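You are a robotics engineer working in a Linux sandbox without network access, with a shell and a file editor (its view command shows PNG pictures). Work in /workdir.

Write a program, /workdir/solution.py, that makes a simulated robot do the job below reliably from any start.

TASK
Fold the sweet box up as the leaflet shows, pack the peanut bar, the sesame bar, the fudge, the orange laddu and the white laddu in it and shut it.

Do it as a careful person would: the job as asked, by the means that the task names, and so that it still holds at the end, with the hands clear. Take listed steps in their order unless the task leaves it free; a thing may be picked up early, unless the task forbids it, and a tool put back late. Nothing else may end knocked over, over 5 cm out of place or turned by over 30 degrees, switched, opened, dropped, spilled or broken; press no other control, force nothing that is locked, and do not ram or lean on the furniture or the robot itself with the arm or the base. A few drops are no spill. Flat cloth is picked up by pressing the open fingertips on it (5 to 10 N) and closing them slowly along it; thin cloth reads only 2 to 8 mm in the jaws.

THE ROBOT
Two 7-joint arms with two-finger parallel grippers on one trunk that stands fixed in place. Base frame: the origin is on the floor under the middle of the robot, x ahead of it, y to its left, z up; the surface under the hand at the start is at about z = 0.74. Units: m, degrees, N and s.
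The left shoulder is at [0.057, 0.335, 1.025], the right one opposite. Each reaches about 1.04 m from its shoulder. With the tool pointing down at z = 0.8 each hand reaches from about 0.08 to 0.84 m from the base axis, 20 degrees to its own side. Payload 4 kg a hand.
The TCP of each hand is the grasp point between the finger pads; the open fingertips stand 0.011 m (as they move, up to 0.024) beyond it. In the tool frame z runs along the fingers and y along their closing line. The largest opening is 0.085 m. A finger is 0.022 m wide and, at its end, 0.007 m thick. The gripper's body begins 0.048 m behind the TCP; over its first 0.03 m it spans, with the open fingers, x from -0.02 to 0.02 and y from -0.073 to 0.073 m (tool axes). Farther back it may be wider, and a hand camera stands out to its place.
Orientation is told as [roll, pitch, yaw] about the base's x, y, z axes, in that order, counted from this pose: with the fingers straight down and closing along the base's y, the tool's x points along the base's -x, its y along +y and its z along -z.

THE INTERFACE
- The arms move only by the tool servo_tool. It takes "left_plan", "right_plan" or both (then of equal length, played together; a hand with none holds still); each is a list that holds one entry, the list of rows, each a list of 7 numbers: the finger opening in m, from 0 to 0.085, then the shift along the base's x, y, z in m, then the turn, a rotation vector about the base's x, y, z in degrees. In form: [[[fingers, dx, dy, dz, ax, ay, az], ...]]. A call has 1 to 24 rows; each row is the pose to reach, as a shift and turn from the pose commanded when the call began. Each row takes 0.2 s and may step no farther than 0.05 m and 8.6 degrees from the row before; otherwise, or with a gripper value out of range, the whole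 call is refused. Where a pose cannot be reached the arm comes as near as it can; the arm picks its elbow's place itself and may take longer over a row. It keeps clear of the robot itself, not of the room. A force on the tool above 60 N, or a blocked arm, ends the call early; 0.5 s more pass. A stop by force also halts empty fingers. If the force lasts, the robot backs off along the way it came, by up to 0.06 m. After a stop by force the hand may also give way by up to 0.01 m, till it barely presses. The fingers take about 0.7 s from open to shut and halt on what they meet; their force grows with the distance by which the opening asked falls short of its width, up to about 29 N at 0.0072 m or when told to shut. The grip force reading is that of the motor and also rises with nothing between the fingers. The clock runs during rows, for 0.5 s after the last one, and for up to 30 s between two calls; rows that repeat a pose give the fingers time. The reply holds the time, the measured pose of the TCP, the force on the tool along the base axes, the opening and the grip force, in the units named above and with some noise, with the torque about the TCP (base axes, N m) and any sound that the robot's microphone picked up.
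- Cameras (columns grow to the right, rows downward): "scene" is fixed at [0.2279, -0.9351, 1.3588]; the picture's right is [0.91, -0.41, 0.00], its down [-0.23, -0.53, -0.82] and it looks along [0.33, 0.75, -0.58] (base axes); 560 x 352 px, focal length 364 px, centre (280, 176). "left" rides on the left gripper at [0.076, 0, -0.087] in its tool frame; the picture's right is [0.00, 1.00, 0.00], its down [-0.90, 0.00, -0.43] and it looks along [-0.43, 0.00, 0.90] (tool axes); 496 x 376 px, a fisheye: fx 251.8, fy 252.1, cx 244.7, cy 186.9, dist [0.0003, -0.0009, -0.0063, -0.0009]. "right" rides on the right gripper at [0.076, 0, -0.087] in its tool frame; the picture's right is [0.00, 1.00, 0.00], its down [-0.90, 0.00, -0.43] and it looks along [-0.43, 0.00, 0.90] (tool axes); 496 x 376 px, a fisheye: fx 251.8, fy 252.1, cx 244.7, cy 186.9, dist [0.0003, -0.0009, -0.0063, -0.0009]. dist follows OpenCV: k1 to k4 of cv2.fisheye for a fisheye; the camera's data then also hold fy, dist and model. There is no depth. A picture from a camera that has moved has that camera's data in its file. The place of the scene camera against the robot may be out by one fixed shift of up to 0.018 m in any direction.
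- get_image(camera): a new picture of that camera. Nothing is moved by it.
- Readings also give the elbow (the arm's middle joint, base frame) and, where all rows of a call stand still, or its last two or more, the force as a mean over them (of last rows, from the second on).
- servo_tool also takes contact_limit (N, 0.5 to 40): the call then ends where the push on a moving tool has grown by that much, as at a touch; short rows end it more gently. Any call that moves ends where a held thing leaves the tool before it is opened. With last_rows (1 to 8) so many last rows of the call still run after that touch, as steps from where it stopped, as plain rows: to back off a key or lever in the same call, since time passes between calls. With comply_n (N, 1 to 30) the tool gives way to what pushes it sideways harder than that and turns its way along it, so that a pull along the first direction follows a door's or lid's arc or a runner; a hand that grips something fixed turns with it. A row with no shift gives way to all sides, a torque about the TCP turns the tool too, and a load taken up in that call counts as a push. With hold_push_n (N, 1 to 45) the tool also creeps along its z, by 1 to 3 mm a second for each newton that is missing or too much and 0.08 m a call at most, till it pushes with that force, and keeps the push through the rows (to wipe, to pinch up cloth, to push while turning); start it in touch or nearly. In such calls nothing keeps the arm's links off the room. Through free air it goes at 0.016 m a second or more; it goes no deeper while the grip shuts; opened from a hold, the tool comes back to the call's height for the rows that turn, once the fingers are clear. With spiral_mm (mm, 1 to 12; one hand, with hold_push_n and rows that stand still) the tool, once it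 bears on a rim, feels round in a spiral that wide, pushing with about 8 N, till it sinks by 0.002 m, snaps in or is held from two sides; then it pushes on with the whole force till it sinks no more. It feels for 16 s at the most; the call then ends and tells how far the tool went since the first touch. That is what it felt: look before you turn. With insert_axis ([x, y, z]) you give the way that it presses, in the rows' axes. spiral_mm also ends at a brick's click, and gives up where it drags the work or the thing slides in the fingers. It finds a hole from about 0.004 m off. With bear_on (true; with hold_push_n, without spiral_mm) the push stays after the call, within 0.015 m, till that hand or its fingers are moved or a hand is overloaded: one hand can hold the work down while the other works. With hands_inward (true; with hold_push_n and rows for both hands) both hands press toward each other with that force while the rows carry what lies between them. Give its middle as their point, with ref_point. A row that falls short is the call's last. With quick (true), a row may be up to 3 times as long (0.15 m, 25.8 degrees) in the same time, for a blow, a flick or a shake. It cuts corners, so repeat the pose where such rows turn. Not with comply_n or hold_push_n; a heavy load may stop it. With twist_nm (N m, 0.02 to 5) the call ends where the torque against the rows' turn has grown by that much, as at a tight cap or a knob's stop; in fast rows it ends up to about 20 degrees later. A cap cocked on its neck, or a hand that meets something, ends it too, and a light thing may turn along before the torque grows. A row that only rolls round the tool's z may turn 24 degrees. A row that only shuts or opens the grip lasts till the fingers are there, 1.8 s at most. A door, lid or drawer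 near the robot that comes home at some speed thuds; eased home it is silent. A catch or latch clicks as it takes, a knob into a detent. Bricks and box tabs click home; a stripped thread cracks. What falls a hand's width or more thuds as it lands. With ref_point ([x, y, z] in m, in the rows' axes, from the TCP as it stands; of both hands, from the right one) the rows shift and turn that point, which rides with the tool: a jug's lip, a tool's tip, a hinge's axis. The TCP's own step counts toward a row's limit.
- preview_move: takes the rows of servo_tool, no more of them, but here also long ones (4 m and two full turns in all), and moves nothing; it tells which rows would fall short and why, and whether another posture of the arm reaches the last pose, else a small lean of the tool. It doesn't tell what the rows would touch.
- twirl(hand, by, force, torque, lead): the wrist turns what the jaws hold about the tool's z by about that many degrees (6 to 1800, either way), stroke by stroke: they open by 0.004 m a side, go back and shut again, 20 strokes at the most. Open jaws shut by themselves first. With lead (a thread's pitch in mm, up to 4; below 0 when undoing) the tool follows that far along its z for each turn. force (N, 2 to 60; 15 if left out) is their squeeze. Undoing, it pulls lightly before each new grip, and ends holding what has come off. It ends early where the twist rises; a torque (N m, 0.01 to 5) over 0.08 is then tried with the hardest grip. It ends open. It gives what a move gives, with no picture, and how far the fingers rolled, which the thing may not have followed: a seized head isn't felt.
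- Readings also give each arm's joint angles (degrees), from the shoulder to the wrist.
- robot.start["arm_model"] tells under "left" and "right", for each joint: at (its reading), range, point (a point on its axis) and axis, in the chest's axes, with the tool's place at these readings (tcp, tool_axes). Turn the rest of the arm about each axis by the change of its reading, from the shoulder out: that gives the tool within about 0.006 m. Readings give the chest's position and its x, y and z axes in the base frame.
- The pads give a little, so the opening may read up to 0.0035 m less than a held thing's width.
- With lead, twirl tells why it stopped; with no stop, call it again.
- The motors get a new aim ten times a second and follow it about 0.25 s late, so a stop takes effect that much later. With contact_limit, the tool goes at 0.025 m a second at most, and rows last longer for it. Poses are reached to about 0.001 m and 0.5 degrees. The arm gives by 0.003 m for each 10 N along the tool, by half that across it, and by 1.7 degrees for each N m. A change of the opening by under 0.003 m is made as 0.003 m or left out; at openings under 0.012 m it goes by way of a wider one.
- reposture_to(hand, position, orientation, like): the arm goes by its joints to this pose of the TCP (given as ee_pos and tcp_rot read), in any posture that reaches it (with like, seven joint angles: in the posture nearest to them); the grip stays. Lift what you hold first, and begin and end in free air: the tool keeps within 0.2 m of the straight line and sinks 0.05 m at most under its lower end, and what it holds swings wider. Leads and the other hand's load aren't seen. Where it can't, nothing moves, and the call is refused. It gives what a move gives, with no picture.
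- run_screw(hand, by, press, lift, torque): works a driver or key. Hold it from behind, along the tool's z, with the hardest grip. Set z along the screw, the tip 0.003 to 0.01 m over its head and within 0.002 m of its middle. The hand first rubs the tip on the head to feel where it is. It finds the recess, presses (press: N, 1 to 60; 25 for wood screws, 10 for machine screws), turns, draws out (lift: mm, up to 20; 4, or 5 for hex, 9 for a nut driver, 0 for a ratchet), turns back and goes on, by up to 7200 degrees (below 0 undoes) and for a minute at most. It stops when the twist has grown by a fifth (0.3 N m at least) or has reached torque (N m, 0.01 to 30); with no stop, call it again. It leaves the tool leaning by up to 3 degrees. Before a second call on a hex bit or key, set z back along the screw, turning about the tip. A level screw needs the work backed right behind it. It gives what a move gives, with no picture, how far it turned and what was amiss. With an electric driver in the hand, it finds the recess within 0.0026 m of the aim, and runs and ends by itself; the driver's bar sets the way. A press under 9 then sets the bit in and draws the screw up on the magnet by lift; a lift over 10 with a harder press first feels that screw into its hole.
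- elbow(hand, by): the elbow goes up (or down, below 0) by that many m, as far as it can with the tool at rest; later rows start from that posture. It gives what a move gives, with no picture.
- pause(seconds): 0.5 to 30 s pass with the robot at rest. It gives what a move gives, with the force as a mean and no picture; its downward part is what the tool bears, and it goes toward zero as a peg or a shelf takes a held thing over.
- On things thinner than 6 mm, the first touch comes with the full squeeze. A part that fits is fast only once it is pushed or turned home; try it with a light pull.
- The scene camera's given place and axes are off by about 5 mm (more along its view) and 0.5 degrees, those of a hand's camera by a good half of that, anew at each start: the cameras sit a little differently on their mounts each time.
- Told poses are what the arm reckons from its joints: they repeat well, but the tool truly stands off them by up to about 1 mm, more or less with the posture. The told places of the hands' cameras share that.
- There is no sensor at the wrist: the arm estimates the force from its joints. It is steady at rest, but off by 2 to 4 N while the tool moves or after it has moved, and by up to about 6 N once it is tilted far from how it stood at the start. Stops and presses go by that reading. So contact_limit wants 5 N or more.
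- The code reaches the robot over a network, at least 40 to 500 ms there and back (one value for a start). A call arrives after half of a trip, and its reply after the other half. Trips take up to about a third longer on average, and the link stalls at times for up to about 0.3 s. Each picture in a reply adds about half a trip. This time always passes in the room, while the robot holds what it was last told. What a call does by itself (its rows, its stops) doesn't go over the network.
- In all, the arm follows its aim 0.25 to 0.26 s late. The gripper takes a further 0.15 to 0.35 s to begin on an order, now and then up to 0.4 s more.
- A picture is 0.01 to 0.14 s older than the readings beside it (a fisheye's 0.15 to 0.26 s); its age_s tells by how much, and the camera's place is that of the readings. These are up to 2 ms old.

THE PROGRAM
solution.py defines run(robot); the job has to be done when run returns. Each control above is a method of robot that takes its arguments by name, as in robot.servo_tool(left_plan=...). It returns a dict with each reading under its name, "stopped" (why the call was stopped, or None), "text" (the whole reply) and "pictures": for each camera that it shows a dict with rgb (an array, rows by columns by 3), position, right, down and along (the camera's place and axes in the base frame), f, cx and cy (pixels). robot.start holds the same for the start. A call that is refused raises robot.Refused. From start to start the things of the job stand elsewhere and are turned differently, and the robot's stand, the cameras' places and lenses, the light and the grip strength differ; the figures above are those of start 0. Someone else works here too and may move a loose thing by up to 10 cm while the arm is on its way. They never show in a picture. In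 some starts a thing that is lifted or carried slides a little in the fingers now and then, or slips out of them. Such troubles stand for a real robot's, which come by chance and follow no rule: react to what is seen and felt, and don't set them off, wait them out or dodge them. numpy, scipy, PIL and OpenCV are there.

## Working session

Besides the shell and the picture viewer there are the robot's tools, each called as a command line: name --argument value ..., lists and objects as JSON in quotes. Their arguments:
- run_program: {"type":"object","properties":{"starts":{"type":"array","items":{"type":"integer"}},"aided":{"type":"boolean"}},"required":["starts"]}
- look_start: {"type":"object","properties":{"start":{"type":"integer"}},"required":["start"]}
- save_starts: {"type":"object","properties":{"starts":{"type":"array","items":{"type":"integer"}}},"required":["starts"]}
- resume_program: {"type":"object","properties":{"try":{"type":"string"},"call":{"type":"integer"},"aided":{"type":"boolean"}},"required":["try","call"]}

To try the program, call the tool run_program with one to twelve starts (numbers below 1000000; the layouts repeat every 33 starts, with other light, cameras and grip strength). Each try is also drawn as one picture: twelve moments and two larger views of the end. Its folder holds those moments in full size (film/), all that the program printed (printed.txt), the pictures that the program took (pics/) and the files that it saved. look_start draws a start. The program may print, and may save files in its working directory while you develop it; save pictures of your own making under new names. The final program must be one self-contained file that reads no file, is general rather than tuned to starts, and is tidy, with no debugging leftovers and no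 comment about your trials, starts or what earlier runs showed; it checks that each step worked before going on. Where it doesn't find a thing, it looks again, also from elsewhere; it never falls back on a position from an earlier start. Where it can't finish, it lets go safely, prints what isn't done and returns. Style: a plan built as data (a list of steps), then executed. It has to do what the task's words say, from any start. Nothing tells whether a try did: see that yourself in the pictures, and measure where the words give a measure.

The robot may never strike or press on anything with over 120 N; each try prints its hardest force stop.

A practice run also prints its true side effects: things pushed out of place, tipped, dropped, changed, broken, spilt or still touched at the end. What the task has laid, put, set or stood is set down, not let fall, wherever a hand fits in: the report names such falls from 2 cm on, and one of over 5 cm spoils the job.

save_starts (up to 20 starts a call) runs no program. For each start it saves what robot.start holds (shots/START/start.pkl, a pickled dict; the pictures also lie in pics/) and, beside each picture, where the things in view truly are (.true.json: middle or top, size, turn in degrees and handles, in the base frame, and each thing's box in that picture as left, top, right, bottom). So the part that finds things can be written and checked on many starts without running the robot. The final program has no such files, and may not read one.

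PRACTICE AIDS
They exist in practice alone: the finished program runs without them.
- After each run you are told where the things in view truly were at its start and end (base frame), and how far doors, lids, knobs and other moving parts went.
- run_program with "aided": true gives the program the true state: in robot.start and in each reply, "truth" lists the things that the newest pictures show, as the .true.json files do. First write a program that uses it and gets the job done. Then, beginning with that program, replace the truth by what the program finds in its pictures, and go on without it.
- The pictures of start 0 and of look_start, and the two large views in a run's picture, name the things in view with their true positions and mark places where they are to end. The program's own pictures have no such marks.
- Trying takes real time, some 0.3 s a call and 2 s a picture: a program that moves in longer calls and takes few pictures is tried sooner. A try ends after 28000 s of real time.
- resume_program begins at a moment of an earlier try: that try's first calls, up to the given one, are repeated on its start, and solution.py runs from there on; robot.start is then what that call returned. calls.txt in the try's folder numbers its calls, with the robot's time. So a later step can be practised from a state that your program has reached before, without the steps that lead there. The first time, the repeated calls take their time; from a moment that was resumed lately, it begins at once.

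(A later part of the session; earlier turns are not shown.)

```bash
cd /workdir && cat src/a_arms.py
```

```text
"""Folds the sweet box, packs the five sweets in it and shuts it.

Lengths are in mm and angles in degrees. The table frame is the robot's base
frame with z = 0 on the table top. The box frame has its origin under the
middle of the box's floor, y toward the front wall and the lid at -y.

A hand pose is (x, y, z, yaw, lean x, lean y, opening): the point between the
fingertips, the turn about the tool, and the way that the wrist leans.
"""
import itertools
import re
from collections import namedtuple

import cv2
import numpy as np
from scipy.optimize import least_squares
from scipy.spatial.transform import Rotation


class Trouble(Exception):
    """A step did not come off."""


def require(condition, complaint):
    if not condition:
        raise Trouble(complaint)


def sin(angle):
    return np.sin(np.radians(angle))


def cos(angle):
    return np.cos(np.radians(angle))


def heading(angle):
    return np.array([cos(angle), sin(angle)])


def bearing(way):
    return np.degrees(np.arctan2(way[1], way[0]))


def wrap(angle, period=360):
    return (angle + period / 2) % period - period / 2


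def turned(points, angle):
    return np.asarray(points, float) @ np.array([heading(angle), heading(angle + 90)])


def rotation(vector):
    return cv2.Rodrigues(np.radians(np.asarray(vector, float)))[0]


def sweep(first, last, step):
    return np.linspace(first, last, int(np.ceil(abs(last - first) / step)) + 1)


# ---------------------------------------------------------------- the arms

HANDS = ("left", "right")
TABLE_ORIGIN = np.array([0.0, 0.0, 740.0])
SHOULDER = {"left": np.array([60.0, 330.0, 285.0]), "right": np.array([60.0, -330.0, 285.0])}
UPPER_ARM, FOREARM, WRIST_TO_TCP = 421.0, 314.0, 310.0
WRIST_RANGE = (260.0, 718.0)
ELBOW_OUT = [-30, 36, -66, 84, 33, 80, 144]
TOOL_DOWN = np.diag([-1.0, 1.0, -1.0])
OPEN = 85.0
FINGER_HALF_WIDTH = 11.0
FINGER_THICKNESS = 6.5
ROW_SHIFT, ROW_TURN, ROWS_PER_CALL = 46.0, 8.3, 24
MOST_GIVE = 24.0


def pose(x, y, z, yaw=0, lean=(0, 0), opening=0):
    return np.array([x, y, z, yaw, *lean, opening], float)


def shifted(q, x=0, y=0, z=0, opening=None):
    return np.r_[q[:3] + (x, y, z), q[3:6], q[6] if opening is None else opening]


def at_height(q, z):
    return shifted(q, z=z - q[2])


def tool_axes(q):
    return rotation((-q[5], q[4], 0)) @ rotation((0, 0, q[3])) @ TOOL_DOWN


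def attitude(turn, about):
    """The yaw (near `about`) and the lean of a tool that is turned so from pointing down."""
    up = turn[:, 2]
    lean = up[:2] / max(np.hypot(*up[:2]), 1e-9) * np.degrees(np.arccos(min(up[2], 1)))
    level = rotation((lean[1], -lean[0], 0)) @ turn
    return about + wrap(bearing(level[:, 0]) - about), lean


def tip_length(opening):
    """How far the fingertips stand beyond the TCP; they swing on links."""
    return np.sqrt(57.5 ** 2 - (opening / 2 - 5.7) ** 2) - 33


def tcp_of(q):
    return q[:3] - tool_axes(q)[:, 2] * tip_length(q[6])


def wrist_of(hand, q):
    """The way from the shoulder to the wrist."""
    return tcp_of(q) - WRIST_TO_TCP * tool_axes(q)[:, 2] - SHOULDER[hand]


def stretch(hand, q):
    return np.linalg.norm(wrist_of(hand, q))


def wrist_bend(hand, q):
    """The least angle between forearm and tool, wherever the elbow is. A straight wrist may spin round."""
    span = stretch(hand, q)
    forearm = np.arccos(np.clip((FOREARM ** 2 + span ** 2 - UPPER_ARM ** 2) / (2 * FOREARM * span), -1, 1))
    return np.degrees(np.arccos(tool_axes(q)[:, 2] @ wrist_of(hand, q) / span) - forearm)


def reaches(hand, *poses):
    return all(WRIST_RANGE[0] < stretch(hand, q) < WRIST_RANGE[1] for q in poses)


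def at_arms_length(x, distance):
    """The y at which a point at this x lies so far to the right of the left shoulder."""
    return SHOULDER["left"][1] - np.sqrt(distance ** 2 - (x - SHOULDER["left"][0]) ** 2)


def wrist_turns(hand, q):
    """Whether the last joint has this yaw well within its range."""
    return abs(abs(q[3] - bearing(q[:3] - SHOULDER[hand])) - 155) < 147


def hand_balls(q):
    """Balls that cover the fingers, the camera and the wrist: their centres and radii."""
    half = q[6] / 2
    balls = [(0, 0, back, radius) for back, radius in ((100, 38), (140, 45), (190, 47), (240, 47), (290, 50), (335, 60))]
    for x, y, back, radius in ((0, half + 3, 8, 12), (0, half + 3, 28, 12), (0, half + 16, 52, 16),
                               (0, 30 + 0.66 * half, 75, 18), (0, 45, 100, 20), (80, 25, 115, 28)):
        balls += [(x, y, back, radius), (x, -y, back, radius)]
    balls = np.array(balls)
    return balls[:, :3] * (1, 1, -1) @ tool_axes(q).T + q[:3], balls[:, 3]


def gap_between(left, right):
    (a, a_radii), (b, b_radii) = hand_balls(left), hand_balls(right)
    return np.min(np.linalg.norm(a[:, None] - b, axis=2) - a_radii[:, None] - b_radii)


class Arms:
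    """Moves the hands through poses of the table frame."""

    def __init__(self, robot):
        self.robot = robot
        self.reading = robot.start
        self.aim = {hand: self.measured(hand) for hand in HANDS}
        self.clicks = 0

    def get_ready(self):
        """Brings both arms into a posture that leaves their joints room for the whole job."""
        for hand, y in zip(HANDS, (0.25, -0.25)):
            if np.max(np.abs(np.subtract(self.reading[hand + "_joint angles"], ELBOW_OUT))) > 65:
                self.reading = self.robot.reposture_to(hand=hand, position=[0.5, y, 1.02],
                                                       orientation=[0, 0, 0], like=ELBOW_OUT)
                self.aim[hand] = self.measured(hand)

    def is_twisted(self):
        """Whether an elbow or a wrist has swung over to its other side."""
        return any(np.any(np.abs(np.subtract(self.reading[hand + "_joint angles"], ELBOW_OUT))[[2, 4, 5]] > (120, 120, 80))
                   for hand in HANDS)

    def measured(self, hand, opening=None):
        reading = self.reading
        if opening is None:
            opening = min(OPEN, 1000 * reading[hand + "_width"])
        turn = Rotation.from_euler("xyz", reading[hand + "_tcp_rot"], degrees=True).as_matrix()
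        about = (reading[hand + "_joint angles"][6] - 135) * (1 if hand == "right" else -1)
        tcp = 1000 * np.array(reading[hand + "_ee_pos"]) - TABLE_ORIGIN
        return pose(*(tcp - turn[:, 2] * tip_length(opening)), *attitude(turn, about), opening)

    def force(self, hand):
        return np.array(self.reading[hand + "_contact_force"])

    def grip_force(self, hand):
        return self.reading[hand + "_gripper_force"]

    def rows(self, paths, step):
        """Cuts the paths, which are played side by side, into rows short enough."""
        rows = [{hand: self.aim[hand] for hand in paths}]
        for i in range(max(map(len, paths.values()))):
            legs = {hand: (rows[-1][hand], path[min(i, len(path) - 1)]) for hand, path in paths.items()}
            count = max(max(np.linalg.norm((b - a)[:3]) / step,
                            np.linalg.norm(tcp_of(b) - tcp_of(a)) / ROW_SHIFT,
                            (abs(b[3] - a[3]) + np.linalg.norm((b - a)[4:6])) / ROW_TURN)
                        for a, b in legs.values())
            count = max(1, int(np.ceil(count - 1e-6)))
            rows += [{hand: a + (b - a) * (k + 1) / count for hand, (a, b) in legs.items()}
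                     for k in range(count)]
        return rows[1:]

    def move(self, paths, step=42, **options):
        """Plays the paths, at most `step` a row. Returns why it was stopped, or None."""
        rows = self.rows(paths, step)
        while rows:
            batch, before = rows[:ROWS_PER_CALL], dict(self.aim)
            plans = {hand + "_plan": [[self.servo_row(hand, row[hand]) for row in batch]] for hand in batch[0]}
            self.reading = self.robot.servo_tool(**plans, **options)
            self.aim.update(batch[-1])
            text, stopped = self.reading["text"], self.reading["stopped"]
            self.clicks += sum(line.count("click") for line in text.splitlines() if "heard" in line)
            if not stopped and "out of reach" not in text:
                rows = rows[ROWS_PER_CALL:]
                continue
            for hand in HANDS if stopped else paths:
                self.aim[hand] = self.measured(hand, self.aim[hand][6])
            row = re.search(r"stopped in row (\d+)", text)
            if "left the tool" not in text:
                return str(stopped or "out of reach")
            # Card that gives way between the fingers counts as a lost load too: go on, and let the cameras tell.
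            rows = [{**before, **rest} for rest in rows[min(int(row[1]) if row else len(batch), len(rows) - 1):]]
        return None

    def servo_row(self, hand, q):
        start = self.aim[hand]
        turn = Rotation.from_matrix(tool_axes(q) @ tool_axes(start).T).as_rotvec(degrees=True)
        return np.r_[np.clip(q[6], 0, OPEN) / 1000, (tcp_of(q) - tcp_of(start)) / 1000, turn].tolist()
```

```bash
cd /workdir && cat src/d_paths.py
```

```text
# ---------------------------------------------- hand poses, in the box frame

# A hand that presses the box to the table while the other one folds.
Hold = namedtuple("Hold", "hand pose force")
LEFT_ON_FLOOR = Hold("left", pose(0, 72, 9, 80, (6, 34)), 22)
LEFT_IN_TRAY = Hold("left", pose(0, 45, 9, 90, (0, 35)), 22)
RIGHT_ON_FLOOR = Hold("right", pose(0, -60, 6, -45, (11, -11)), 24)
LEFT_ON_LID = Hold("left", pose(10, -180, 9, 120, (-18, 32)), 24)

# How the outer finger's tip gets under a rim, bends the panel and leaves: (inward of the rim, height, lean).
# A short panel is bent against the inner finger, which presses the card behind the crease down.
Stroke = namedtuple("Stroke", "opening enter bend leave")
SHORT = Stroke(OPEN, [(-10, 3, 12), (-10, 3, 12), (6, 3, 12)],
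               [(16, 3, 12), (16, 3, 12), (17, 1, -1), (20, 13, -8)],
               [(4, 10, 4), (-12, 12, 10), (-12, 70, 4)])
LONG = Stroke(50, [(-10, 4, 20), (-10, 4, 20), (8, 4, 20)],
              [(13, 4, 20), (13, 4, 20), (13, 4, 20), (26, 30, 20), (46, 55, 15), (66, 72, 12), (92, 84, 10)],
              [(40, 62, 10), (0, 62, 10), (0, 90, 10)])

# The other hand pinches a wall and tips the box by it, so that the rim comes off the table.
# It tilts or lifts the wall, or (lift below 0) lowers it beyond the table's edge, like a seesaw.
Prop = namedtuple("Prop", "wall pose tilt lift stroke")

# A panel's rim, `length` from its crease, where a hand takes it `offset` along the crease.
# One without a prop hangs over the table's edge, and the wrist sways aside to keep off the trunk.
Edge = namedtuple("Edge", "hand length offset yaw hold prop sway", defaults=[None, 0])
EDGES = {
    "near side": Edge("right", 51.2, -14, -270, LEFT_ON_FLOOR, sway=28),
    "far side": Edge("right", 51.2, -16, -270, LEFT_ON_FLOOR,
                     Prop("near side", pose(-SIDE_X, -32, 30, 90, (0, 32)), 10, -9, SHORT)),
    "front wall": Edge("left", 105.9, 50, 180, RIGHT_ON_FLOOR,
                       Prop("far side", pose(SIDE_X, 10, 25, -270, (0, -20)), -6, 30, LONG)),
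    "near wing": Edge("right", 41.2, -270, -270, LEFT_ON_LID, sway=-30),
    "far wing": Edge("right", 41.2, -258, -270, LEFT_ON_LID,
                     Prop("near wing", pose(-86.8, -258, 20, 90, (0, 35)), 10, -9, SHORT)),
    "flap": Edge("right", 42.0, -54, -180, LEFT_ON_LID,
                 Prop("near wing", pose(-86.8, -205, 16, 90, (0, 40)), 0, 21, SHORT)),
}


def rest_angle(fold):
    """Where a crease springs back to."""
    return 0.54 * (fold - 9.5)


def on_wall(prop, angle, opening):
    """The fingers are on both faces of a wall that is folded to this angle."""
    _, hinge, out, _ = PANELS[prop.wall]
    turn, pivot = rotation(np.array([out[1], -out[0], 0]) * (angle - 90)), np.array([*hinge, CARD / 2])
    yaw, lean = attitude(turn @ tool_axes(prop.pose) @ TOOL_DOWN, prop.pose[3])
    return pose(*(pivot + turn @ (prop.pose[:3] - pivot)), yaw, lean, opening)


def pad_at(name, tip, lean, opening=OPEN, sway=0):
    """The outer finger's pad ends at `tip`: so far out from the crease, and so high."""
    panel, edge = PANELS[name], EDGES[name]
    out, z = tip - opening / 2 * heading(-lean)
    spot = panel.hinge + out * panel.out + edge.offset * np.abs(panel.out[::-1])
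    turn = rotation((*turned(lean * panel.out, 90), 0)) @ rotation((-sway, 0, 0)) @ rotation((0, 0, edge.yaw))
    return pose(*spot, z, *attitude(turn, edge.yaw), opening)


def pad_behind(name, angle):
    """The pad pushes against the rim and the outer face of a panel."""
    edge = EDGES[name]
    rim = edge.length * heading(angle) + CARD / 2 * (heading(angle - 90) + (0, 1))
    if edge.prop:
        lean, push = np.interp(angle, (60, 90), (11, 0)), np.interp(angle, (0, 15, 45, 90), (10, 15, 14, 3))
        depth = min(np.interp(angle, (30, 60, 90, 100), (14, 24, 22, 9)), rim[1] - 1.5 if angle < 90 else 99)
    else:
        lean, push = np.interp(angle, (35, 90), (26, 0)), np.interp(angle, (0, 20, 90), (3, 8, 3))
        depth = np.interp(angle, (0, 90, 100), (26, 22, 9))
    tip = rim - depth * heading(max(angle, 90 - lean)) - (push * (angle <= 90), 0)
    return pad_at(name, tip, lean, np.interp(angle, (40, 90), (OPEN, 36)), edge.sway * lean / 26)


def behind_ear(name, angle, yaw, lean):
    """The shut fingers stand against the outer face of an ear of an upright side."""
    sx, sy = PANELS[PANELS[name].parent].out[0], PANELS[name].out[1]
    axes = tool_axes(pose(0, 0, 0, yaw, lean))
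    normal = np.array([sx * cos(angle), sy * sin(angle), 0])
    half = np.abs(normal @ axes[:, :2]) @ (FINGER_HALF_WIDTH, FINGER_THICKNESS) + CARD / 2
    touch = np.array([sx * (SIDE_X + 0.5 - 40 * sin(angle)), sy * (EAR_Y + 40 * cos(angle)), 36])
    return pose(*(touch + half * normal + 10 * axes[:, 2]), yaw, lean)


def rolling(front, roll):
    """The inner fingertip pushes the inner wall over, while the outer finger comes to back the front wall.

    The hand leans along the push, because a fingertip that is pushed from behind curls in.
    """
    slope = front + roll
    crease = (WALL_Y, CARD / 2) + WALL_HEIGHT * heading(front) + 6.7 * heading(front + roll / 2)
    touch = crease + np.interp(roll, (60, 90), (38, 32.5)) * heading(slope) + CARD / 2 * heading(slope - 90)
    lean, opening = np.interp(slope, (160, 230), (35, 0)), np.interp(slope, (50, 80), (0, 62))
    if roll >= 90:
        opening = (WALL_Y + CARD / 2 + np.interp(roll, (90, 120, 150), (18, 4, 0)) - touch[0]) / cos(lean)
    finger = opening / 2 + (FINGER_THICKNESS if slope + lean < 180 else 0)
    return pose(0, *(touch + finger * heading(-lean)), 180, (0, lean), opening)


def astride_front(y, z, opening):
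    return pose(0, y, z, 180, opening=opening)


def along_lid(back, lid, distance):
    """(y, z) of the point of the lid at this distance from its crease."""
    return np.array([-WALL_Y, CARD / 2]) + WALL_HEIGHT * heading(180 - back) + distance * heading(180 - back - lid)


def on_flap(back, flap, depth, opening):
    """The fingers reach so deep over the flap's rim."""
    tip = along_lid(back, 0, LID_LENGTH) + (FLAP_LENGTH - depth) * heading(180 - back - flap)
    return pose(0, *tip, -180, (0, back + flap - 90), opening)


def behind_lid(back, lid, distance, lean, opening=0, gap=0):
    """The upper finger's tip touches the lid's outer face."""
    touch = along_lid(back, lid, distance) + (CARD / 2 + gap) * heading(270 - back - lid)
    finger = opening / 2 + (FINGER_THICKNESS if back + lid + lean < 180 else 0)
    return pose(0, *(touch - finger * heading(lean)), -180, (0, -lean), opening)


def astride_lid(gape):
    """One finger backs the back wall, the other keeps the lid down to this gape."""
    lean = gape + np.degrees(np.arcsin((17.4 * cos(gape) - 1.5 * sin(gape) - 1.5) / OPEN))
    return pose(0, *((-WALL_Y - CARD / 2, 35) + OPEN / 2 * heading(lean)), -180, (0, -lean), OPEN)


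def before_flap(y, z, lean=0):
    return pose(0, y, z, 90, (0, lean), 30)


def eye_over(x, y, z, yaw, tilt=25):
    """The open hand has its camera at this point; at a tilt of 25 it looks straight down."""
    q = pose(0, 0, 0, yaw, tilt * heading(yaw), OPEN)
    return shifted(q, *((x, y, z) - tcp_of(q) - tool_axes(q) @ (76, 0, -87)))


def hand_points(q):
    """Points on the fingers, their links and the camera."""
    half = q[6] / 2
    profile = [(11, half + out, back) for out in (0, 7) for back in (0, 12, 24, 37)]
    profile += [(14, half + 16, 41), (14, half + 25, 45), (14, 45 + 0.66 * half, 50), (38, 45, 85)]
    points = [(x * across, side * y, -back) for x, y, back in profile for across in (-1, 0, 1) for side in (-1, 1)]
    points += [(92, y, -92) for y in (-45, -22, 0, 22, 45)]
    return np.array(points) @ tool_axes(q).T + q[:3]


def room_around(q, obstacles):
    """How near the hand passes by the obstacles' top points as it comes straight down to this pose."""
    apart = hand_points(q)[:, None] - obstacles[np.linalg.norm(obstacles[:, :2] - q[:2], axis=1) < 160]
    return np.min(np.linalg.norm(apart[..., :2], axis=2)[apart[..., 2] < 2], initial=99)
```

```bash
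cd /workdir && cat src/e_job.py
```

```text
# ----------------------------------------------------------------- the job

TRAVEL_Z = 90
MAP_XS, MAP_YS = np.arange(250.0, 950.0, 4), np.arange(-650.0, 520.0, 4)


class Bench:
    """The hands and eyes at the table: moving, looking and holding the box down."""

    def __init__(self, robot):
        self.robot = robot
        self.arms = Arms(robot)
        self.box = Box()
        self.gain = {}
        self.errors = {hand: np.zeros(8) for hand in HANDS}
        self.holding = None
        self.table_edge = None
        self.work_place = None
        self.locked = False

    def move(self, step=42, **paths):
        """Moves the hands through poses of the table frame."""
        stopped = self.arms.move(paths, step)
        require(not stopped, f"a move was stopped: {stopped}")

    def go(self, step=42, **paths):
        """Moves the hands through poses of the box frame."""
        self.move(step, **{hand: [self.box.to_table(q) for q in path] for hand, path in paths.items()})

    def travel(self, height=TRAVEL_Z, **goals):
        """Takes the hands up, across and down to poses of the table frame, round each other if need be."""
        if self.holding and self.holding.hand in goals:
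            self.holding = None
        aim = self.arms.aim
        enough = min(25, gap_between(**aim), gap_between(**{**aim, **goals})) - 3
        routes = []
        for aside in (0, 60, 120, 200):
            paths = {}
            for hand, goal in goals.items():
                up, down = (at_height(q, max(q[2], height)) for q in (aim[hand], goal))
                detour = [shifted(q, y=aside * np.sign(SHOULDER[hand][1])) for q in (up, down) if aside]
                paths[hand] = [up, *detour, down, goal]
            routes.append((min(gap_between(**{**aim, **row}) for row in self.arms.rows(paths, 20)), paths))
            if routes[-1][0] >= enough:
                break
        self.move(**max(routes, key=lambda route: route[0])[1])

    def over(self, height=TRAVEL_Z, **goals):
        """Takes the hands up, across and down to poses of the box frame."""
        self.travel(height, **{hand: self.box.to_table(q) for hand, q in goals.items()})

    def eased(self, hand, q, bend):
        """A pose of the box frame, with only so much of its lean as leaves the wrist bent so far."""
        poses = [pose(*q[:4], q[4:6] * share, q[6]) for share in sweep(1, 0, 0.04)]
        return next((q for q in poses if wrist_bend(hand, self.box.to_table(q)) > bend), poses[-1])

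    def tip(self, hand):
        return self.box.from_table(self.arms.measured(hand))

    def felt(self, hand):
        force = self.arms.force(hand)
        return np.r_[turned(force[:2], -self.box.place[2]), force[2]]

    def picture(self, hand):
        return self.robot.get_image(camera=hand)["pictures"][hand]

    def view(self, hand):
        return View(hand, self.picture(hand), self.gain[hand], self.errors[hand])

    def fits(self, views, unknown):
        box = self.box
        for reaches_mm in ((20, 8), (35, 20, 12, 8)):
            box.fit(views, reaches_mm, {})
            for name, (low, high) in unknown.items():
                box.scan(views, name, low, high)
            count, share = box.fit(views, (5, 3), {name: 2.0 for name in CREASES if box.angle[name]})
            if count >= 40 and share > 0.6:
                break
        return count >= 40 and share > 0.45

    def look(self, *hands, unknown=None):
        """Measures the box anew; `unknown` gives the ranges of the creases that may have changed."""
        require(self.fits([self.view(hand) for hand in hands], unknown or {}), "the box isn't where it was")

    def find_box(self):
        """Looks for the box from above, and from other places if it isn't seen."""
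        x, y = min(self.box.place[0], 600), self.box.place[1]
        angles = dict(self.box.angle)
        unknown = {name: (min(angle - 45, 0), 96) for name, angle in angles.items() if angle}
        for height, aside in ((290, 0), (290, 70), (380, -70)):
            self.travel(left=eye_over(x - 40, max(y + 130, -100) + aside, height, 180),
                        right=eye_over(x - 40, min(y - 170, -200) + aside, height, -180))
            views = [self.view(hand) for hand in HANDS]
            if aside:
                self.box.angle.update(angles)
                self.box.search(views)
            if self.fits(views, unknown):
                return
        raise Trouble("the box isn't to be seen")

    def hold(self, hold, **others):
        """Presses the box down with one hand; the other one goes to its pose meanwhile."""
        hand = hold.hand
        if self.holding is hold:
            self.over(**others)
        else:
            touch = self.eased(hand, hold.pose, 16)
            self.over(**{hand: shifted(touch, z=9)}, **others)
            self.go(8, **{hand: [shifted(touch, z=-hold.force / 1.5)]})
        for _ in range(2):
            excess = self.arms.force(hand) - (0, 0, hold.force)
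            if np.linalg.norm(excess) < 3.5:
                break
            aim, tip = self.arms.aim[hand], self.arms.measured(hand)
            give = aim[:3] + np.clip(excess / 1.6, -12, 12) - tip[:3]
            give *= min(1, MOST_GIVE / np.linalg.norm(give))
            self.move(5, **{hand: [np.r_[tip[:3] + give, aim[3:]]]})
        require(self.arms.force(hand)[2] > 12 and self.tip(hand)[2] < hold.pose[2] + 5, "the box isn't held down")
        self.holding = hold

    def let_go(self):
        """Opens the fingers a little and draws both hands up and away."""
        self.holding = None
        here = {hand: self.arms.measured(hand) for hand in HANDS}
        loose = {hand: shifted(q, opening=min(q[6] + 16, OPEN)) for hand, q in here.items()}
        self.arms.move({hand: [q] * 3 + [shifted(q, *(-70 * tool_axes(q)[:, 2] * (q[2] < 260)))]
                        for hand, q in loose.items()}, 15)


class Folder(Bench):
    """The steps that fold and shut the box."""

    def prise(self, name):
        """Starts the fold of a flat panel: one hand tips the box up and backs it, the other takes the rim."""
        edge, out = EDGES[name], PANELS[name].out
        hand, helper, stroke = edge.hand, edge.hold.hand, edge.prop.stroke
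        prop = edge.prop._replace(pose=self.eased(helper, edge.prop.pose, 22 + 2 * edge.prop.tilt))

        def pads(spots):
            return [pad_at(name, np.array([edge.length - inward, z]), lean, stroke.opening) for inward, z, lean in spots]

        def pinch(share, push=0, opening=0):
            q = on_wall(prop, self.box.angle[prop.wall] - share * prop.tilt, opening)
            return shifted(q, *(push * out), share * prop.lift)

        above, loose = pads([(-14, 80, 8)])[0], pinch(0, opening=40)
        self.over(**{hand: above, helper: shifted(loose, z=60)})
        self.look(*HANDS)
        self.go(25, **{helper: [loose] * 2 + [pinch(0)] * 3})
        require(1 < self.tip(helper)[6] < 12, f"the {prop.wall} isn't between the fingers")
        if prop.lift < 0:
            self.box.place = np.array([self.table_edge + 52, self.box.place[1], 0])
        self.go(18, **{helper: [pinch(0), pinch(1)], hand: [above]})
        self.go(20, **{hand: pads(stroke.enter)})
        self.go(16, **{hand: pads(stroke.bend), helper: [pinch(1, 9), pinch(1, 9), pinch(0, 9)]})
        self.go(16, **{hand: pads(stroke.leave), helper: [pinch(0)]})
        self.box.place = np.array([self.work_place[0], self.box.place[1], 0])
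        self.go(18, **{helper: [pinch(0)] * 2 + [loose] * 4 + [shifted(loose, z=60)] * 2, hand: pads(stroke.leave[-1:])})
        self.look(*HANDS, unknown={name: (0, 60)})

    def fold_up(self, name, fold):
        """Turns a panel up to this angle with the other hand holding the box, and lets it spring back."""
        edge, out = EDGES[name], PANELS[name].out
        if edge.prop and edge.length * sin(self.box.angle[name]) < 8:
            self.prise(name)
        hand, above = edge.hand, pad_at(name, np.array([edge.length + 12, 70]), 4)
        self.hold(edge.hold, **{hand: above})
        self.look(*HANDS)
        if edge.length * sin(self.box.angle[name]) < 6:
            rim = self.box.to_table(pad_at(name, np.array([edge.length, 0]), 0, 0))
            require(rim[0] < self.table_edge - 17, f"the finger doesn't get under the {name}")
        path = [pad_behind(name, a) for a in sweep(self.box.angle[name] - 3, 90, 15)]
        self.go(25, **{hand: [shifted(path[0], *(26 * out), z) for z in (50, 0)]})
        self.go(edge.length / 2, **{hand: [path[0]] + path})
        if fold > 90:
            self.box.angle[name] = 85.0
            self.look(*HANDS, unknown={name: (-21, 96)})
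            require(self.box.angle[name] > 45, f"the {name} slipped off the finger")
            self.go(edge.length / 5, **{hand: [pad_behind(name, a) for a in sweep(90, fold, 11)]})
        goal, onward, extra = pad_behind(name, fold), np.r_[-out * sin(fold), cos(fold)], 0
        for _ in range(3 if fold > 150 else 0):
            short = (goal - self.tip(hand))[:3] @ onward
            if short < 2 or extra >= MOST_GIVE:
                break
            extra = min(extra + 2 * short, MOST_GIVE)
            self.go(6, **{hand: [shifted(goal, *(extra * onward))]})
        back = [pad_behind(name, a) for a in sweep(fold, rest_angle(fold) - 15, 20)]
        self.go(16, **{hand: back + [shifted(back[-1], *(12 * out), 10)]})
        self.go(**{hand: [shifted(back[-1], *(12 * out), 55)] * 2})
        self.box.angle[name] = rest_angle(fold)

    def raise_panel(self, name, fold, least):
        """Folds a panel so far over that it stays up at `least` degrees."""
        unknown = {name: (0, 105), **{ear: (-66, 30) for ear in family(name)[1:]}}
        for extra in (0, 6):
            if self.box.angle[name] < least:
                self.fold_up(name, fold + extra)
                self.look(*HANDS, unknown=unknown)
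        require(self.box.angle[name] >= least, f"the {name} doesn't stay up")

    def turn_ear(self, name, hold, yaw, lean, fold, least):
        """Sweeps an ear inward, so far that it stays at `least` degrees."""
        hand = "left" if hold.hand == "right" else "right"
        path = [behind_ear(name, a, yaw, lean) for a in sweep(-60, fold, 15)]
        self.hold(hold, **{hand: at_height(path[0], TRAVEL_Z)})
        self.look(*HANDS)
        self.go(25, **{hand: [at_height(path[0], 70), path[0]]})
        self.go(14, **{hand: path[1:]})
        back = [behind_ear(name, a, yaw, lean) for a in sweep(fold, rest_angle(fold) - 20, 25)]
        self.go(25, **{hand: back[1:] + [at_height(back[-1], TRAVEL_Z)] * 2})
        self.box.angle[name] = rest_angle(fold)
        self.look(*HANDS, unknown={name: (-66, 105)})
        require(self.box.angle[name] >= least, f"the {name} doesn't stay in")

    def raise_front(self):
        self.prise("front wall")
        require(self.box.angle["front wall"] > 25, "the front wall stays flat")

    def roll_over(self):
        """Stands the front wall up and rolls the inner wall over the ears, which get time to slip out of its way."""
        angle = self.box.angle
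        front, roll = max(angle["front wall"] - 14, 18), np.clip(angle["wall top"] + angle["inner wall"] - 5, 0, 85)
        self.hold(RIGHT_ON_FLOOR, left=shifted(rolling(front, roll), y=25, z=50))
        self.look(*HANDS)
        self.go(20, left=[shifted(rolling(front, roll), y=12)] + [rolling(a, roll) for a in sweep(front, 90, 10)])
        angle.update({"front wall": 48.0, "wall top": 30.0, "inner wall": 40.0})
        self.go(7, left=[rolling(90, a) for a in sweep(roll, 90, 15)] + [rolling(90, 90)] * 3)
        self.go(4, left=[rolling(90, a) for a in sweep(105, 165, 15)])

    def roll_in(self):
        """Rolls the inner wall over, squeezes it to its slots and presses it down until both tabs have clicked."""
        if self.box.angle["front wall"] < 75:
            self.arms.clicks = 0
            self.roll_over()
        else:
            self.hold(RIGHT_ON_FLOOR, left=astride_front(88, 60, 44))
            self.go(12, left=[astride_front(88, 12, 44)])
        self.go(3, left=[astride_front(*squeeze) for squeeze in ((85, 11, 26), (88, 12, 18), (91, 13, 10))])
        for z in (14, 17, 20):
            self.go(3, left=[astride_front(93.5, z, 0)] * 6)
            if self.tip("left")[6] < 10.2:
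                break
        require(7.5 < self.tip("left")[6] < 11, "the inner wall didn't reach its slots")
        press = pose(-69, 86, 55, 0, (-13, 0))
        self.go(4, left=[astride_front(93.5, 2, 0)])
        self.over(right=shifted(press, z=18))
        for deeper in (8, 13, 18, 22):
            if self.arms.clicks < 2:
                self.go(6, right=[shifted(press, z=-deeper)] * 2)
        self.over(right=pose(-30, -60, 110, -45, (7, -10)))
        self.go(25, left=[astride_front(93.5, 14, 32)] * 4 + [astride_front(93.5, TRAVEL_Z, 32)])
        self.box.angle.update({name: 89.0 for name in CREASES if "side" in name or "front" in name})
        self.box.angle.update({"wall top": 85.0, "inner wall": 95.0})
        self.look(*HANDS, unknown={"front wall": (30, 93)})
        require(self.arms.clicks and self.box.angle["front wall"] > 75, "the tabs don't hold")
        self.locked = True

    def raise_back(self):
        """Takes the flap and swings the back wall upright, so that it stays off the table."""
        self.hold(LEFT_IN_TRAY, right=on_flap(0, 55, -60, 45))
        self.look(*HANDS, unknown={"back wall": (0, 45), "flap": (15, 90)})
        back, flap = max(self.box.angle["back wall"], 0), self.box.angle["flap"] + 6
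        self.go(25, right=[on_flap(back, flap, -30, 40), on_flap(back, flap, 17, 40)] + [on_flap(back, flap, 18, 0)] * 3)
        require(1.5 < self.tip("right")[6] < 6, "the flap isn't between the fingers")
        self.go(25, right=[on_flap(a, np.interp(a, (0, 90), (flap, 42)), 18, 0) for a in sweep(back, 96, 6)])
        self.go(25, right=[on_flap(a, 45, 18, 0) for a in sweep(90, 42, 6)])
        self.go(right=[on_flap(42, 45, 18, 45)] * 4 + [on_flap(42, 45, -30, 45)] * 2)
        self.box.angle["back wall"] = 24.0
        self.look(*HANDS, unknown={"back wall": (0, 60), "lid": (-12, 30), "flap": (15, 90)})
        require(self.lid_slope() > 15, "the back wall has sunk back to the table")

    def lid_slope(self):
        """How steeply the open lid's end stands over the back wall's foot."""
        y, z = along_lid(self.box.angle["back wall"], self.box.angle["lid"], LID_LENGTH)
        return np.degrees(np.arctan2(z, -WALL_Y - y))

    def gape(self):
        return 180 - self.box.angle["back wall"] - self.box.angle["lid"]

    def shut_lid(self):
        """Swings the lid over against the left hand as a stop, tucks the flap in and presses it home."""
        stop = self.eased("left", pose(0, 107, 38, 90, (0, 45), 60), 13)
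        self.over(200, right=pose(0, -420, 200, -180, (0, -25)))
        self.over(left=shifted(stop, y=20, z=40))
        self.look(*HANDS, unknown={"back wall": (0, 60), "lid": (-12, 30)})
        slope = self.lid_slope()
        under = behind_lid(slope, 0, 165, 60, gap=16)
        self.go(left=[shifted(stop, y=10), stop], right=[shifted(under, y=-70, z=20), under])
        self.go(25, right=[behind_lid(a, 0, np.interp(a, (40, 90), (165, 140)), np.interp(a, (40, 90), (60, 55)),
                                      gap=np.interp(a, (slope, slope + 20), (10, 0))) for a in sweep(slope, 90, 6)]
                + [behind_lid(90, a, 140, 55) for a in (8, 16, 24, 30)])
        self.go(12, right=[behind_lid(90, 30 + 10 * k, 140 - 55 * k, 55, min(1, 1.5 * k) * OPEN)
                           for k in sweep(0.1, 1, 0.1)] + [astride_lid(45)] * 2)
        self.box.angle.update({"back wall": 90.0, "lid": 43.0})
        self.look("left")
        self.go(10, right=[astride_lid(gape) for gape in sweep(45, 24, 5)])
        self.go(left=[pose(0, 160, 70, 90, (0, 40), 40), before_flap(160, 105), before_flap(135, 105)])
        self.box.angle["lid"] = 65.0
        self.look("left", unknown={"lid": (45, 90), "flap": (15, 90)})
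        self.go(8, left=[before_flap(116, 103), before_flap(103, 88), before_flap(91, 74, 5)])
        self.go(6, left=[before_flap(84, 58.5, 12)], right=[astride_lid(19)])
        self.go(6, right=[astride_lid(gape) for gape in (15, 12, 9)])
        self.go(10, left=[before_flap(115, 59, 12), before_flap(125, 105), before_flap(125, 105)])
        self.box.angle.update({"lid": 82.0, "flap": 95.0})
        self.look("left", unknown={"lid": (60, 93), "flap": (15, 99)})
        require(self.box.angle["flap"] > 75 and self.gape() < 13, "the flap isn't inside")
        self.go(left=[before_flap(72, 100)], right=[astride_lid(7)])
        stopped = self.arms.move({"left": [self.box.to_table(before_flap(72, 51))]}, 8, contact_limit=14)
        require(not stopped, "the lid doesn't go down")
        self.go(20, left=[before_flap(72, 100)], right=[shifted(astride_lid(7), y=-30, z=45)])
        self.over(left=eye_over(0, 130, 230, 180), right=eye_over(30, -190, 230, -180, 12))
        self.box.angle.update({"lid": 90.0, "flap": 90.0})
        self.look(*HANDS, unknown={"lid": (45, 93)})
        require(self.gape() < 4, "the lid has come up again")
```

```bash
cd /workdir && cat src/f_pack.py
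```

```text
class Job(Folder):
    """The steps that survey the table, lay the work out and pack the sweets."""

    def __init__(self, robot):
        super().__init__(robot)
        self.sweets = {}
        self.packed = []
        self.bare = None
        self.laid_out = False

    def calibrate(self):
        """Finds the blank, and takes both cameras' errors from views of it from all round."""
        self.arms.get_ready()
        pictures = {hand: [self.picture(hand)] for hand in HANDS}

        def views():
            self.gain = {hand: colour_gain(hand, pictures[hand]) for hand in HANDS}
            return [View(hand, picture, self.gain[hand], self.errors[hand])
                    for hand in HANDS for picture in pictures[hand]]

        self.box.search(views())
        spots = {}
        for hand, y in (("left", 130), ("right", -220)):
            away = self.box.to_table(pose(0, y, 0))[:2] - SHOULDER[hand][:2]
            spots[hand] = SHOULDER[hand][:2] + away * min(1, 650 / np.linalg.norm(away))
        spots["right"][1] = min(spots["right"][1], spots["left"][1] - 300)
        for yaw, z in ((0, 90), (90, 210), (180, 80)):
            self.travel(z, left=pose(*spots["left"], z, yaw, opening=OPEN),
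                        right=pose(*spots["right"], z, -yaw, opening=OPEN))
            for hand in HANDS:
                pictures[hand].append(self.picture(hand))
        seen = views()
        self.box.search(seen)
        self.box.fit(seen, (25, 12), {})
        _, share = self.box.fit(seen, (10, 6, 3, 2), {}, self.errors)
        require(share > 0.6, "the blank isn't to be seen")

    def others(self, *names):
        """All sweets but these, as sure sightings."""
        return [(1.0, other, place) for other, place in self.sweets.items() if other not in names]

    def find_sweets(self):
        """Looks the table over until all sweets that aren't packed are found. Returns the views."""
        wanted = [name for name in SWEETS if name not in self.packed]
        views, found = [], self.others(*wanted)
        for x, y in ((540, 190), (730, 190), (540, 20), (560, 350), (780, 320), (700, 0), (450, 150)):
            self.travel(left=eye_over(x, y, 340, 180))
            views.append(self.view("left"))
            found += [seen for name in wanted for seen in sightings(views[-1], name, (x + 60, y), 270)
                      if seen[2][0] > self.table_edge]
            places = sort_out(found)
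            if len(views) > 1 and len(places) == len(SWEETS):
                self.sweets = places
                return views
        raise Trouble("not found: " + ", ".join(name for name in wanted if name not in places))

    def survey(self):
        """Finds the table's near edge, the sweets and the bare wood between them."""
        self.travel(left=eye_over(540, 190, 340, 180), right=eye_over(420, -300, 340, -180))
        views = [self.view(hand) for hand in HANDS]

        def seen(layer):
            return np.max([sample(layer(view) * view.clear, view.project(grid(MAP_XS, MAP_YS, 0)))
                           for view in views], axis=0) > 0.5

        wood = seen(lambda view: view.wood)
        other = seen(lambda view: 1 - view.card) & ~wood
        balance = (other.astype(int) - wood)[MAP_XS < 620][:, MAP_YS < 350].sum(axis=1)
        self.table_edge = MAP_XS[np.argmax(np.cumsum(balance))]
        views += self.find_sweets()
        self.bare = cv2.medianBlur(seen(lambda view: view.wood).astype(np.uint8), 5)
        x = min(self.table_edge + 108, 585)
        places = [np.array([x, y, 0]) for y in (-185, -200, -215)]
        self.work_place = min(places, key=lambda place: len(self.in_the_way(place)))

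    def way_to(self, goal):
        """The blank's places as it slides to the goal, turning about its middle."""
        middle = np.array([0, -80])
        start, end = (np.r_[placed(middle, place), place[2]] for place in (self.box.place, goal))
        count = int(np.max(np.abs(end - start) / (18, 18, 4))) + 2
        return [np.r_[placed(-middle, place), place[2]] for place in np.linspace(start, end, count)]

    def distance_to_work(self, goal):
        """A map of the distance to where the blank will slide and be folded."""
        free = np.ones(self.bare.shape, np.uint8)
        blank = [panel.outline for panel in PANELS.values()]
        finger = rectangle(22, 22) + (EDGES["front wall"].offset, 218)
        for outlines, place, margin in [(blank, place, 1) for place in self.way_to(goal)[1:]] + [(blank + [finger], goal, 10)]:
            for outline in outlines:
                corners = np.int32(np.round((placed(outline, place) - (MAP_XS[0], MAP_YS[0]))[:, ::-1] / 4))
                cv2.fillPoly(free, [corners], 0)
                cv2.polylines(free, [corners], True, 0, margin)
        return 4 * cv2.distanceTransform(free, cv2.DIST_L2, 5)

    def distance_to_tray(self):
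        """A map of the distance to the tray and its open lid."""
        x, y = np.moveaxis(self.box.local(grid(MAP_XS, MAP_YS, 0)[..., :2]), -1, 0)
        return np.maximum(np.abs(x), y) - WALL_Y - 20

    def in_the_way(self, goal):
        distance = self.distance_to_work(goal)
        return [name for name, place in self.sweets.items() if np.min(sample(
            distance, (top_points(name, place)[None, :, 1::-1] - (MAP_YS[0], MAP_XS[0])) / 4, 99)) < 1]

    def free_spots(self, name, allowed):
        """Spots of bare table for a sweet, the nearest first."""
        radius = np.linalg.norm(footprint(name, np.zeros(3)), axis=1).max()
        spots = grid(MAP_XS, MAP_YS, 0)[..., :2]
        room = np.minimum(4 * cv2.distanceTransform(self.bare, cv2.DIST_L2, 5), allowed)
        for other, place in self.sweets.items():
            if other != name:
                room = np.minimum(room, np.linalg.norm(spots - place[:2], axis=2) - SWEETS[other].length / 2)
        room[np.linalg.norm(spots - SHOULDER["left"][:2], axis=2) > 690] = 0
        cost = np.linalg.norm(spots - self.sweets[name][:2], axis=2) + 8 * np.maximum(radius + 30 - room, 0)
        usable = room > radius + 8
        require(usable.any(), f"there is no room for the {name}")
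        return spots[usable][np.argsort(cost[usable])]

    def set_aside(self, name, allowed):
        """Moves a sweet to a free spot within easy reach, first drawing nearer one that lies crosswise far off."""
        for depth in (1.5, 2.5, 3, 3.5, 3.5):
            self.find_again(name)
            spot = self.free_spots(name, allowed)[0]
            radial = bearing(spot - SHOULDER["left"][:2])
            grasp = self.choose_grasp(name, [np.r_[spot, radial + turn] for turn in (90, 45, 135, 0)], 0)
            if grasp:
                return self.carry(name, grasp)
            self.nudge(name, depth)
        raise Trouble(f"the fingers don't get at the {name}")

    def make_room(self):
        for _ in SWEETS:
            for name in self.in_the_way(self.work_place)[:1]:
                self.set_aside(name, self.distance_to_work(self.work_place))

    def is_in_place(self, slack=1):
        return np.all(np.abs(self.box.place - self.work_place) / slack < (13, 12, 4.5))

    def drag_paths(self):
        """For each hand, the poses in which its fingertips go along with the blank to the work place."""
        places = self.way_to(self.work_place + (0, 0, 0.15 * (self.work_place - self.box.place)[2]))
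        paths = {}
        for hand, y, yaw, leans in (("left", 60, 112, (0, 16, 32)), ("right", -230, -225, (0, 16))):
            x = np.clip(self.table_edge + 45 - placed((0, y), self.box.place)[0], 0, 70)
            for lean in leans:
                touch = pose(x, y, CARD + FINGER_HALF_WIDTH * sin(lean), yaw, lean * heading(yaw))
                paths[hand] = [Box(place).to_table(touch) for place in places]
                if reaches(hand, *paths[hand]):
                    break
        return paths

    def lay_straight(self):
        """Slides the blank to the work place; the fingertips slip a little, and those with the longer way press harder."""
        for attempt in range(7):
            self.travel(**{hand: at_height(path[0], TRAVEL_Z) for hand, path in self.drag_paths().items()})
            views = [self.view(hand) for hand in HANDS]
            if attempt:
                self.box.search(views)
            require(self.fits(views, {}), "the blank isn't where it was")
            if self.is_in_place():
                self.laid_out = True
                return
            paths = self.drag_paths()
            self.move(**{hand: [shifted(path[0], z=8)] for hand, path in paths.items()})
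            lengths = {hand: max(np.linalg.norm((path[-1] - path[0])[:2]), 4) for hand, path in paths.items()}
            for hand, path in paths.items():
                slip = (path[-1] - path[0])[:2] * (0.08 + 4 / lengths[hand])
                depth = 3 + 6 * lengths[hand] / max(lengths.values())
                paths[hand] = [shifted(q, *(slip * k / (len(path) - 1)), -depth) for k, q in enumerate(path)]
            self.move(6, **{hand: path[:1] for hand, path in paths.items()})
            self.move(**paths)
            self.box.place = self.work_place.copy()
        raise Trouble("the blank doesn't slide into place")

    def draw_near(self):
        """Takes the tray by its front wall and draws it toward the sweets, where both hands reach the lid."""
        self.over(left=astride_front(93.3, 75, 35))
        self.look(*HANDS)
        tops = np.concatenate([top_points(name, place) for name, place in self.sweets.items()])
        ahead = tops[np.abs(tops[:, 0] - self.work_place[0]) < 115, 1]
        self.go(25, left=[astride_front(93.3, 25, 35)] + [astride_front(93.3, 25, 7)] * 4)
        require(7.5 < self.tip("left")[6] < 12, "the front wall isn't between the fingers")
        x = min(self.work_place[0], self.table_edge + 95)
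        self.work_place[:2] = x, np.min(ahead - 140, initial=at_arms_length(x, 675))
        self.box.place = self.work_place.copy()
        self.go(15, left=[astride_front(93.3, 25, 7)])
        self.go(25, left=[astride_front(93.3, 25, 35)] * 3 + [astride_front(93.3, TRAVEL_Z, 35)] * 2)
        self.look(*HANDS)

    def take_stock(self, after_trouble):
        """Readies the arms for a step; after trouble, also finds the box and brings it back if it has strayed."""
        if self.arms.is_twisted():
            self.let_go()
            self.arms.move({hand: [at_height(q, max(q[2], 230))] for hand, q in self.arms.aim.items()})
            self.arms.get_ready()
        if after_trouble and self.gain:
            self.find_box()
            if self.laid_out and not self.is_in_place(1 if not self.packed else 3):
                if self.locked:
                    self.draw_near()
                else:
                    self.lay_straight()

    def find_again(self, name):
        """Looks at a sweet from close above, following it if it has been moved."""
        for _ in range(4):
            last = self.sweets[name]
            yaw = 180 + bearing(last - SHOULDER["left"])
            eyes = [eye_over(*(last[:2] + short * heading(yaw)), 200, yaw, tilt)
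                    for short, tilt in ((-25, 10), (0, 25), (20, 35), (50, 45), (120, 45))]
            self.travel(left=next((q for q in eyes if reaches("left", q)), eyes[-1]))
            place = sort_out(self.others(name) + sightings(self.view("left"), name, last, 130)).get(name)
            if place is None:
                self.find_sweets()
                continue
            self.sweets[name] = place
            if np.linalg.norm((place - last)[:2]) < 25:
                return
        raise Trouble(f"the {name} isn't to be seen")

    def sees(self, name):
        """Whether the left hand's camera sees the sweet where it should be."""
        place = self.sweets[name]
        return any(score > 0.42 and np.linalg.norm((seen - place)[:2]) < 13
                   for score, _, seen in sightings(self.view("left"), name, place, 12))

    def obstacles(self, name):
        """The top points of the box and of the other sweets."""
        rim = self.box.folded(RIM_PANEL, np.c_[RIM_POINT, np.full(len(RIM_POINT), CARD)])
        return np.concatenate([rim] + [top_points(other, place) for _, other, place in self.others(name)])

    def nudge(self, name, depth):
        """Draws a sweet toward the left shoulder under the fingertips, as far as the way is clear."""
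        sweet, place, obstacles = SWEETS[name], self.sweets[name], self.obstacles(name)
        yaw = 180 + bearing(place - SHOULDER["left"])
        ends = placed([(0, side * (sweet.length - sweet.width) / 2) for side in (-1, 1)], place)
        touches = [pose(*max(ends, key=heading(yaw).dot), sweet.height + FINGER_HALF_WIDTH * sin(lean),
                        yaw, lean * heading(yaw)) for lean in (20, 35, 50, 60)]
        touch = next((q for q in touches if reaches("left", q)), touches[-1])

        def is_clear(way):
            tops = top_points(name, place + (*way, 0))
            return (np.linalg.norm((tops[:, None] - obstacles)[..., :2], axis=2).min() > 8
                    and room_around(shifted(touch, *way), obstacles) > 4)

        ways = (length * heading(yaw + turn) for length in (130, 90, 50) for turn in (0, -20, 20, -40, 40, -60, 60))
        way = next((way for way in ways if all(is_clear(way * k) for k in sweep(0.2, 1, 0.2))), None)
        require(way is not None, f"the {name} is hemmed in")
        self.travel(left=shifted(touch, z=12))
        self.move(5, left=[shifted(touch, z=-depth)])
        self.move(15, left=[shifted(touch, *way, -depth)] * 2 + [shifted(touch, *way, 30)])

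    def choose_grasp(self, name, goals, floor):
        """The best poses in which the left hand takes a sweet and sets it down at the first goal that it can."""
        sweet, place, obstacles = SWEETS[name], self.sweets[name], self.obstacles(name)
        toward = SHOULDER["left"][:2] - place[:2]
        low, sways = (10 if sweet.shape == "ball" else 6), ((0,) if sweet.shape == "square" else (0, 10))
        picks = []
        for turn, tilt, sway, spare in itertools.product(
                range(0, 360, SYMMETRY[sweet.shape]), sweep(-50, 50, 12.5), sways, (20, 10)):
            yaw, z = (place[2] + 90 + turn + 15) % 360 - 15, low + FINGER_HALF_WIDTH * abs(sin(tilt))
            across = heading(yaw + 90) * np.sign(toward @ heading(yaw + 90))
            pick = pose(*place[:2], z + sway / 4, yaw, tilt * heading(yaw) + sway * across, sweet.width + spare)
            if wrist_turns("left", pick) and reaches("left", pick, shifted(pick, z=70)):
                room = min(room_around(pick, obstacles), 12)
                if room > 2:
                    picks.append((abs(tilt) + 5 * sway - spare - 6 * room, tilt, pick))
        for goal in goals:
            options = []
            for tilt, flip in itertools.product({tilt for _, tilt, _ in picks}, (90, 270)):
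                yaw, z = (goal[2] + flip + 15) % 360 - 15, floor + low + FINGER_HALF_WIDTH * abs(sin(tilt))
                put = pose(*goal[:2], z, yaw, tilt * heading(yaw), sweet.width + 6)
                if wrist_turns("left", put) and reaches("left", put, shifted(put, z=70)) and room_around(put, obstacles) > 2:
                    options += [(cost + 0.08 * (abs(pick[3] - self.arms.aim["left"][3]) + abs(yaw - pick[3])), pick, put)
                                for cost, pick_tilt, pick in picks if pick_tilt == tilt]
            if options:
                return Grasp(*min(options, key=lambda option: option[0])[1:], goal)
        return None

    def close_on(self, sweet, pick):
        """Closes the fingers until they just bear on a sweet. Returns the opening asked."""
        for squeeze in SQUEEZES[sweet.shape]:
            self.move(left=[pick] * 2 + [shifted(pick, opening=sweet.width - squeeze)] * 4)
            if 0.9 < self.arms.grip_force("left") < 8:
                break
        return sweet.width - squeeze

    def carry(self, name, grasp):
        """Picks a sweet up, carries it no higher than need be and sets it down; if the way is barred, puts it back."""
        pick, put, goal = grasp
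        sweet = SWEETS[name]
        self.travel(left=shifted(pick, z=36))
        require(self.sees(name), f"the {name} has been moved")
        require(not self.arms.move({"left": [pick]}, 12, contact_limit=8), f"the fingers came down on the {name}")
        grip, path = self.close_on(sweet, pick), []
        for q in np.linspace(pick, put, int(np.linalg.norm((put - pick)[:2]) / 30) + 2):
            over_wall = np.abs(self.box.local(q[:2])).max() < WALL_Y + sweet.length / 2 + 50
            path.append(shifted(q, z=64 if over_wall and self.locked else 42, opening=grip))
        if self.arms.move({"left": [path[0], *path, path[-1], shifted(put, z=30, opening=grip)]}, 35):
            put, goal = pick, self.sweets[name]
            self.travel(left=shifted(pick, z=30, opening=grip))
        self.arms.move({"left": [shifted(put, z=0.5, opening=grip)]}, 12, contact_limit=8)
        self.sweets[name] = goal
        down = shifted(self.arms.aim["left"], opening=put[6])
        self.move(25, left=[down] * 3 + [at_height(down, 60), shifted(at_height(down, TRAVEL_Z), opening=OPEN)])
        require(goal is grasp.goal and self.sees(name), f"the {name} hasn't arrived")

    def is_inside(self, name):
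        """Whether a sweet lies in the tray, clear of where the wings and the flap come down."""
        outline = self.box.local(footprint(name, self.sweets[name]))
        return np.all((outline > (-82, -89)) & (outline < (82, 80)))

    def free_slots(self, name):
        """Places in the tray that are clear of the other sweets, the sweet's own first."""
        own = np.array(SWEETS[name].slot, float)
        slots = [own + way for way in itertools.product(range(-108, 109, 6), range(-108, 109, 6), (0, 90))]
        taken = np.concatenate([[(0, 0, 0)]] + [top_points(other, at) for _, other, at in self.others(name)])[:, :2]
        for slot in sorted(slots, key=lambda slot: np.linalg.norm((slot - own) / (1, 1, 2))):
            goal = np.r_[placed(slot[:2], self.box.place), slot[2] + self.box.place[2]]
            apart = np.abs(turned(taken - goal[:2], -goal[2])) - (SWEETS[name].width / 2, SWEETS[name].length / 2)
            if np.all(np.abs(footprint(name, slot) + (0, 4)) < (76, 79)) and apart.max(axis=1).min() > 5:
                yield goal

    def pack(self, name):
        """Lays a sweet in the tray; one that lies awkwardly is first set down nearer."""
        self.over(left=eye_over(10, 40, 200, 160, 15))
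        self.look(*HANDS)
        self.find_again(name)
        if not self.is_inside(name):
            grasp = self.choose_grasp(name, itertools.islice(self.free_slots(name), 9), CARD)
            if not grasp:
                self.set_aside(name, self.distance_to_tray())
                self.find_again(name)
                grasp = self.choose_grasp(name, self.free_slots(name), CARD)
            require(grasp, f"the fingers don't get at the {name}")
            self.carry(name, grasp)
        self.packed.append(name)


Step = namedtuple("Step", "what action arguments", defaults=[()])
PLAN = [
    Step("find the blank", Job.calibrate),
    Step("find the sweets", Job.survey),
    Step("clear the work place", Job.make_room),
    Step("lay the blank straight", Job.lay_straight),
    Step("fold the near side up", Job.raise_panel, ("near side", 160, 78)),
    Step("fold the far side up", Job.raise_panel, ("far side", 160, 78)),
    Step("turn the near front ear in", Job.turn_ear, ("near front ear", RIGHT_ON_FLOOR, 180, (0, 10), 135, 50)),
    Step("turn the far front ear in", Job.turn_ear, ("far front ear", RIGHT_ON_FLOOR, 180, (-11, 15), 135, 50)),
    Step("fold the front wall up", Job.raise_front),
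    Step("roll the inner wall in", Job.roll_in),
    Step("turn the near back ear in", Job.turn_ear, ("near back ear", LEFT_IN_TRAY, -180, (0, -10), 180, 82)),
    Step("turn the far back ear in", Job.turn_ear, ("far back ear", LEFT_IN_TRAY, -180, (0, -10), 180, 82)),
    Step("draw the tray nearer", Job.draw_near),
    Step("crease the near wing", Job.raise_panel, ("near wing", 172, 80)),
    Step("crease the far wing", Job.raise_panel, ("far wing", 172, 80)),
    Step("crease the flap", Job.raise_panel, ("flap", 108, 38)),
    Step("fold the back wall up", Job.raise_back),
    *(Step("pack the " + name, Job.pack, (name,)) for name in SWEETS),
    Step("shut the lid", Job.shut_lid),
]
ATTEMPTS = 4


def carry_out(job, step):
    """Tries a step until its checks pass, letting go and looking anew in between."""
    for attempt in range(ATTEMPTS):
        try:
            job.take_stock(attempt > 0)
            step.action(job, *step.arguments)
            return True
        except (Trouble, job.robot.Refused) as trouble:
            print(f"{step.what}: {trouble}")
            job.let_go()
    return False


def run(robot):
    job = Job(robot)
    for number, step in enumerate(PLAN):
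        if not carry_out(job, step):
            print("Not done: " + "; ".join(rest.what for rest in PLAN[number:]))
            return
    print("The box is folded, packed and shut.")
```

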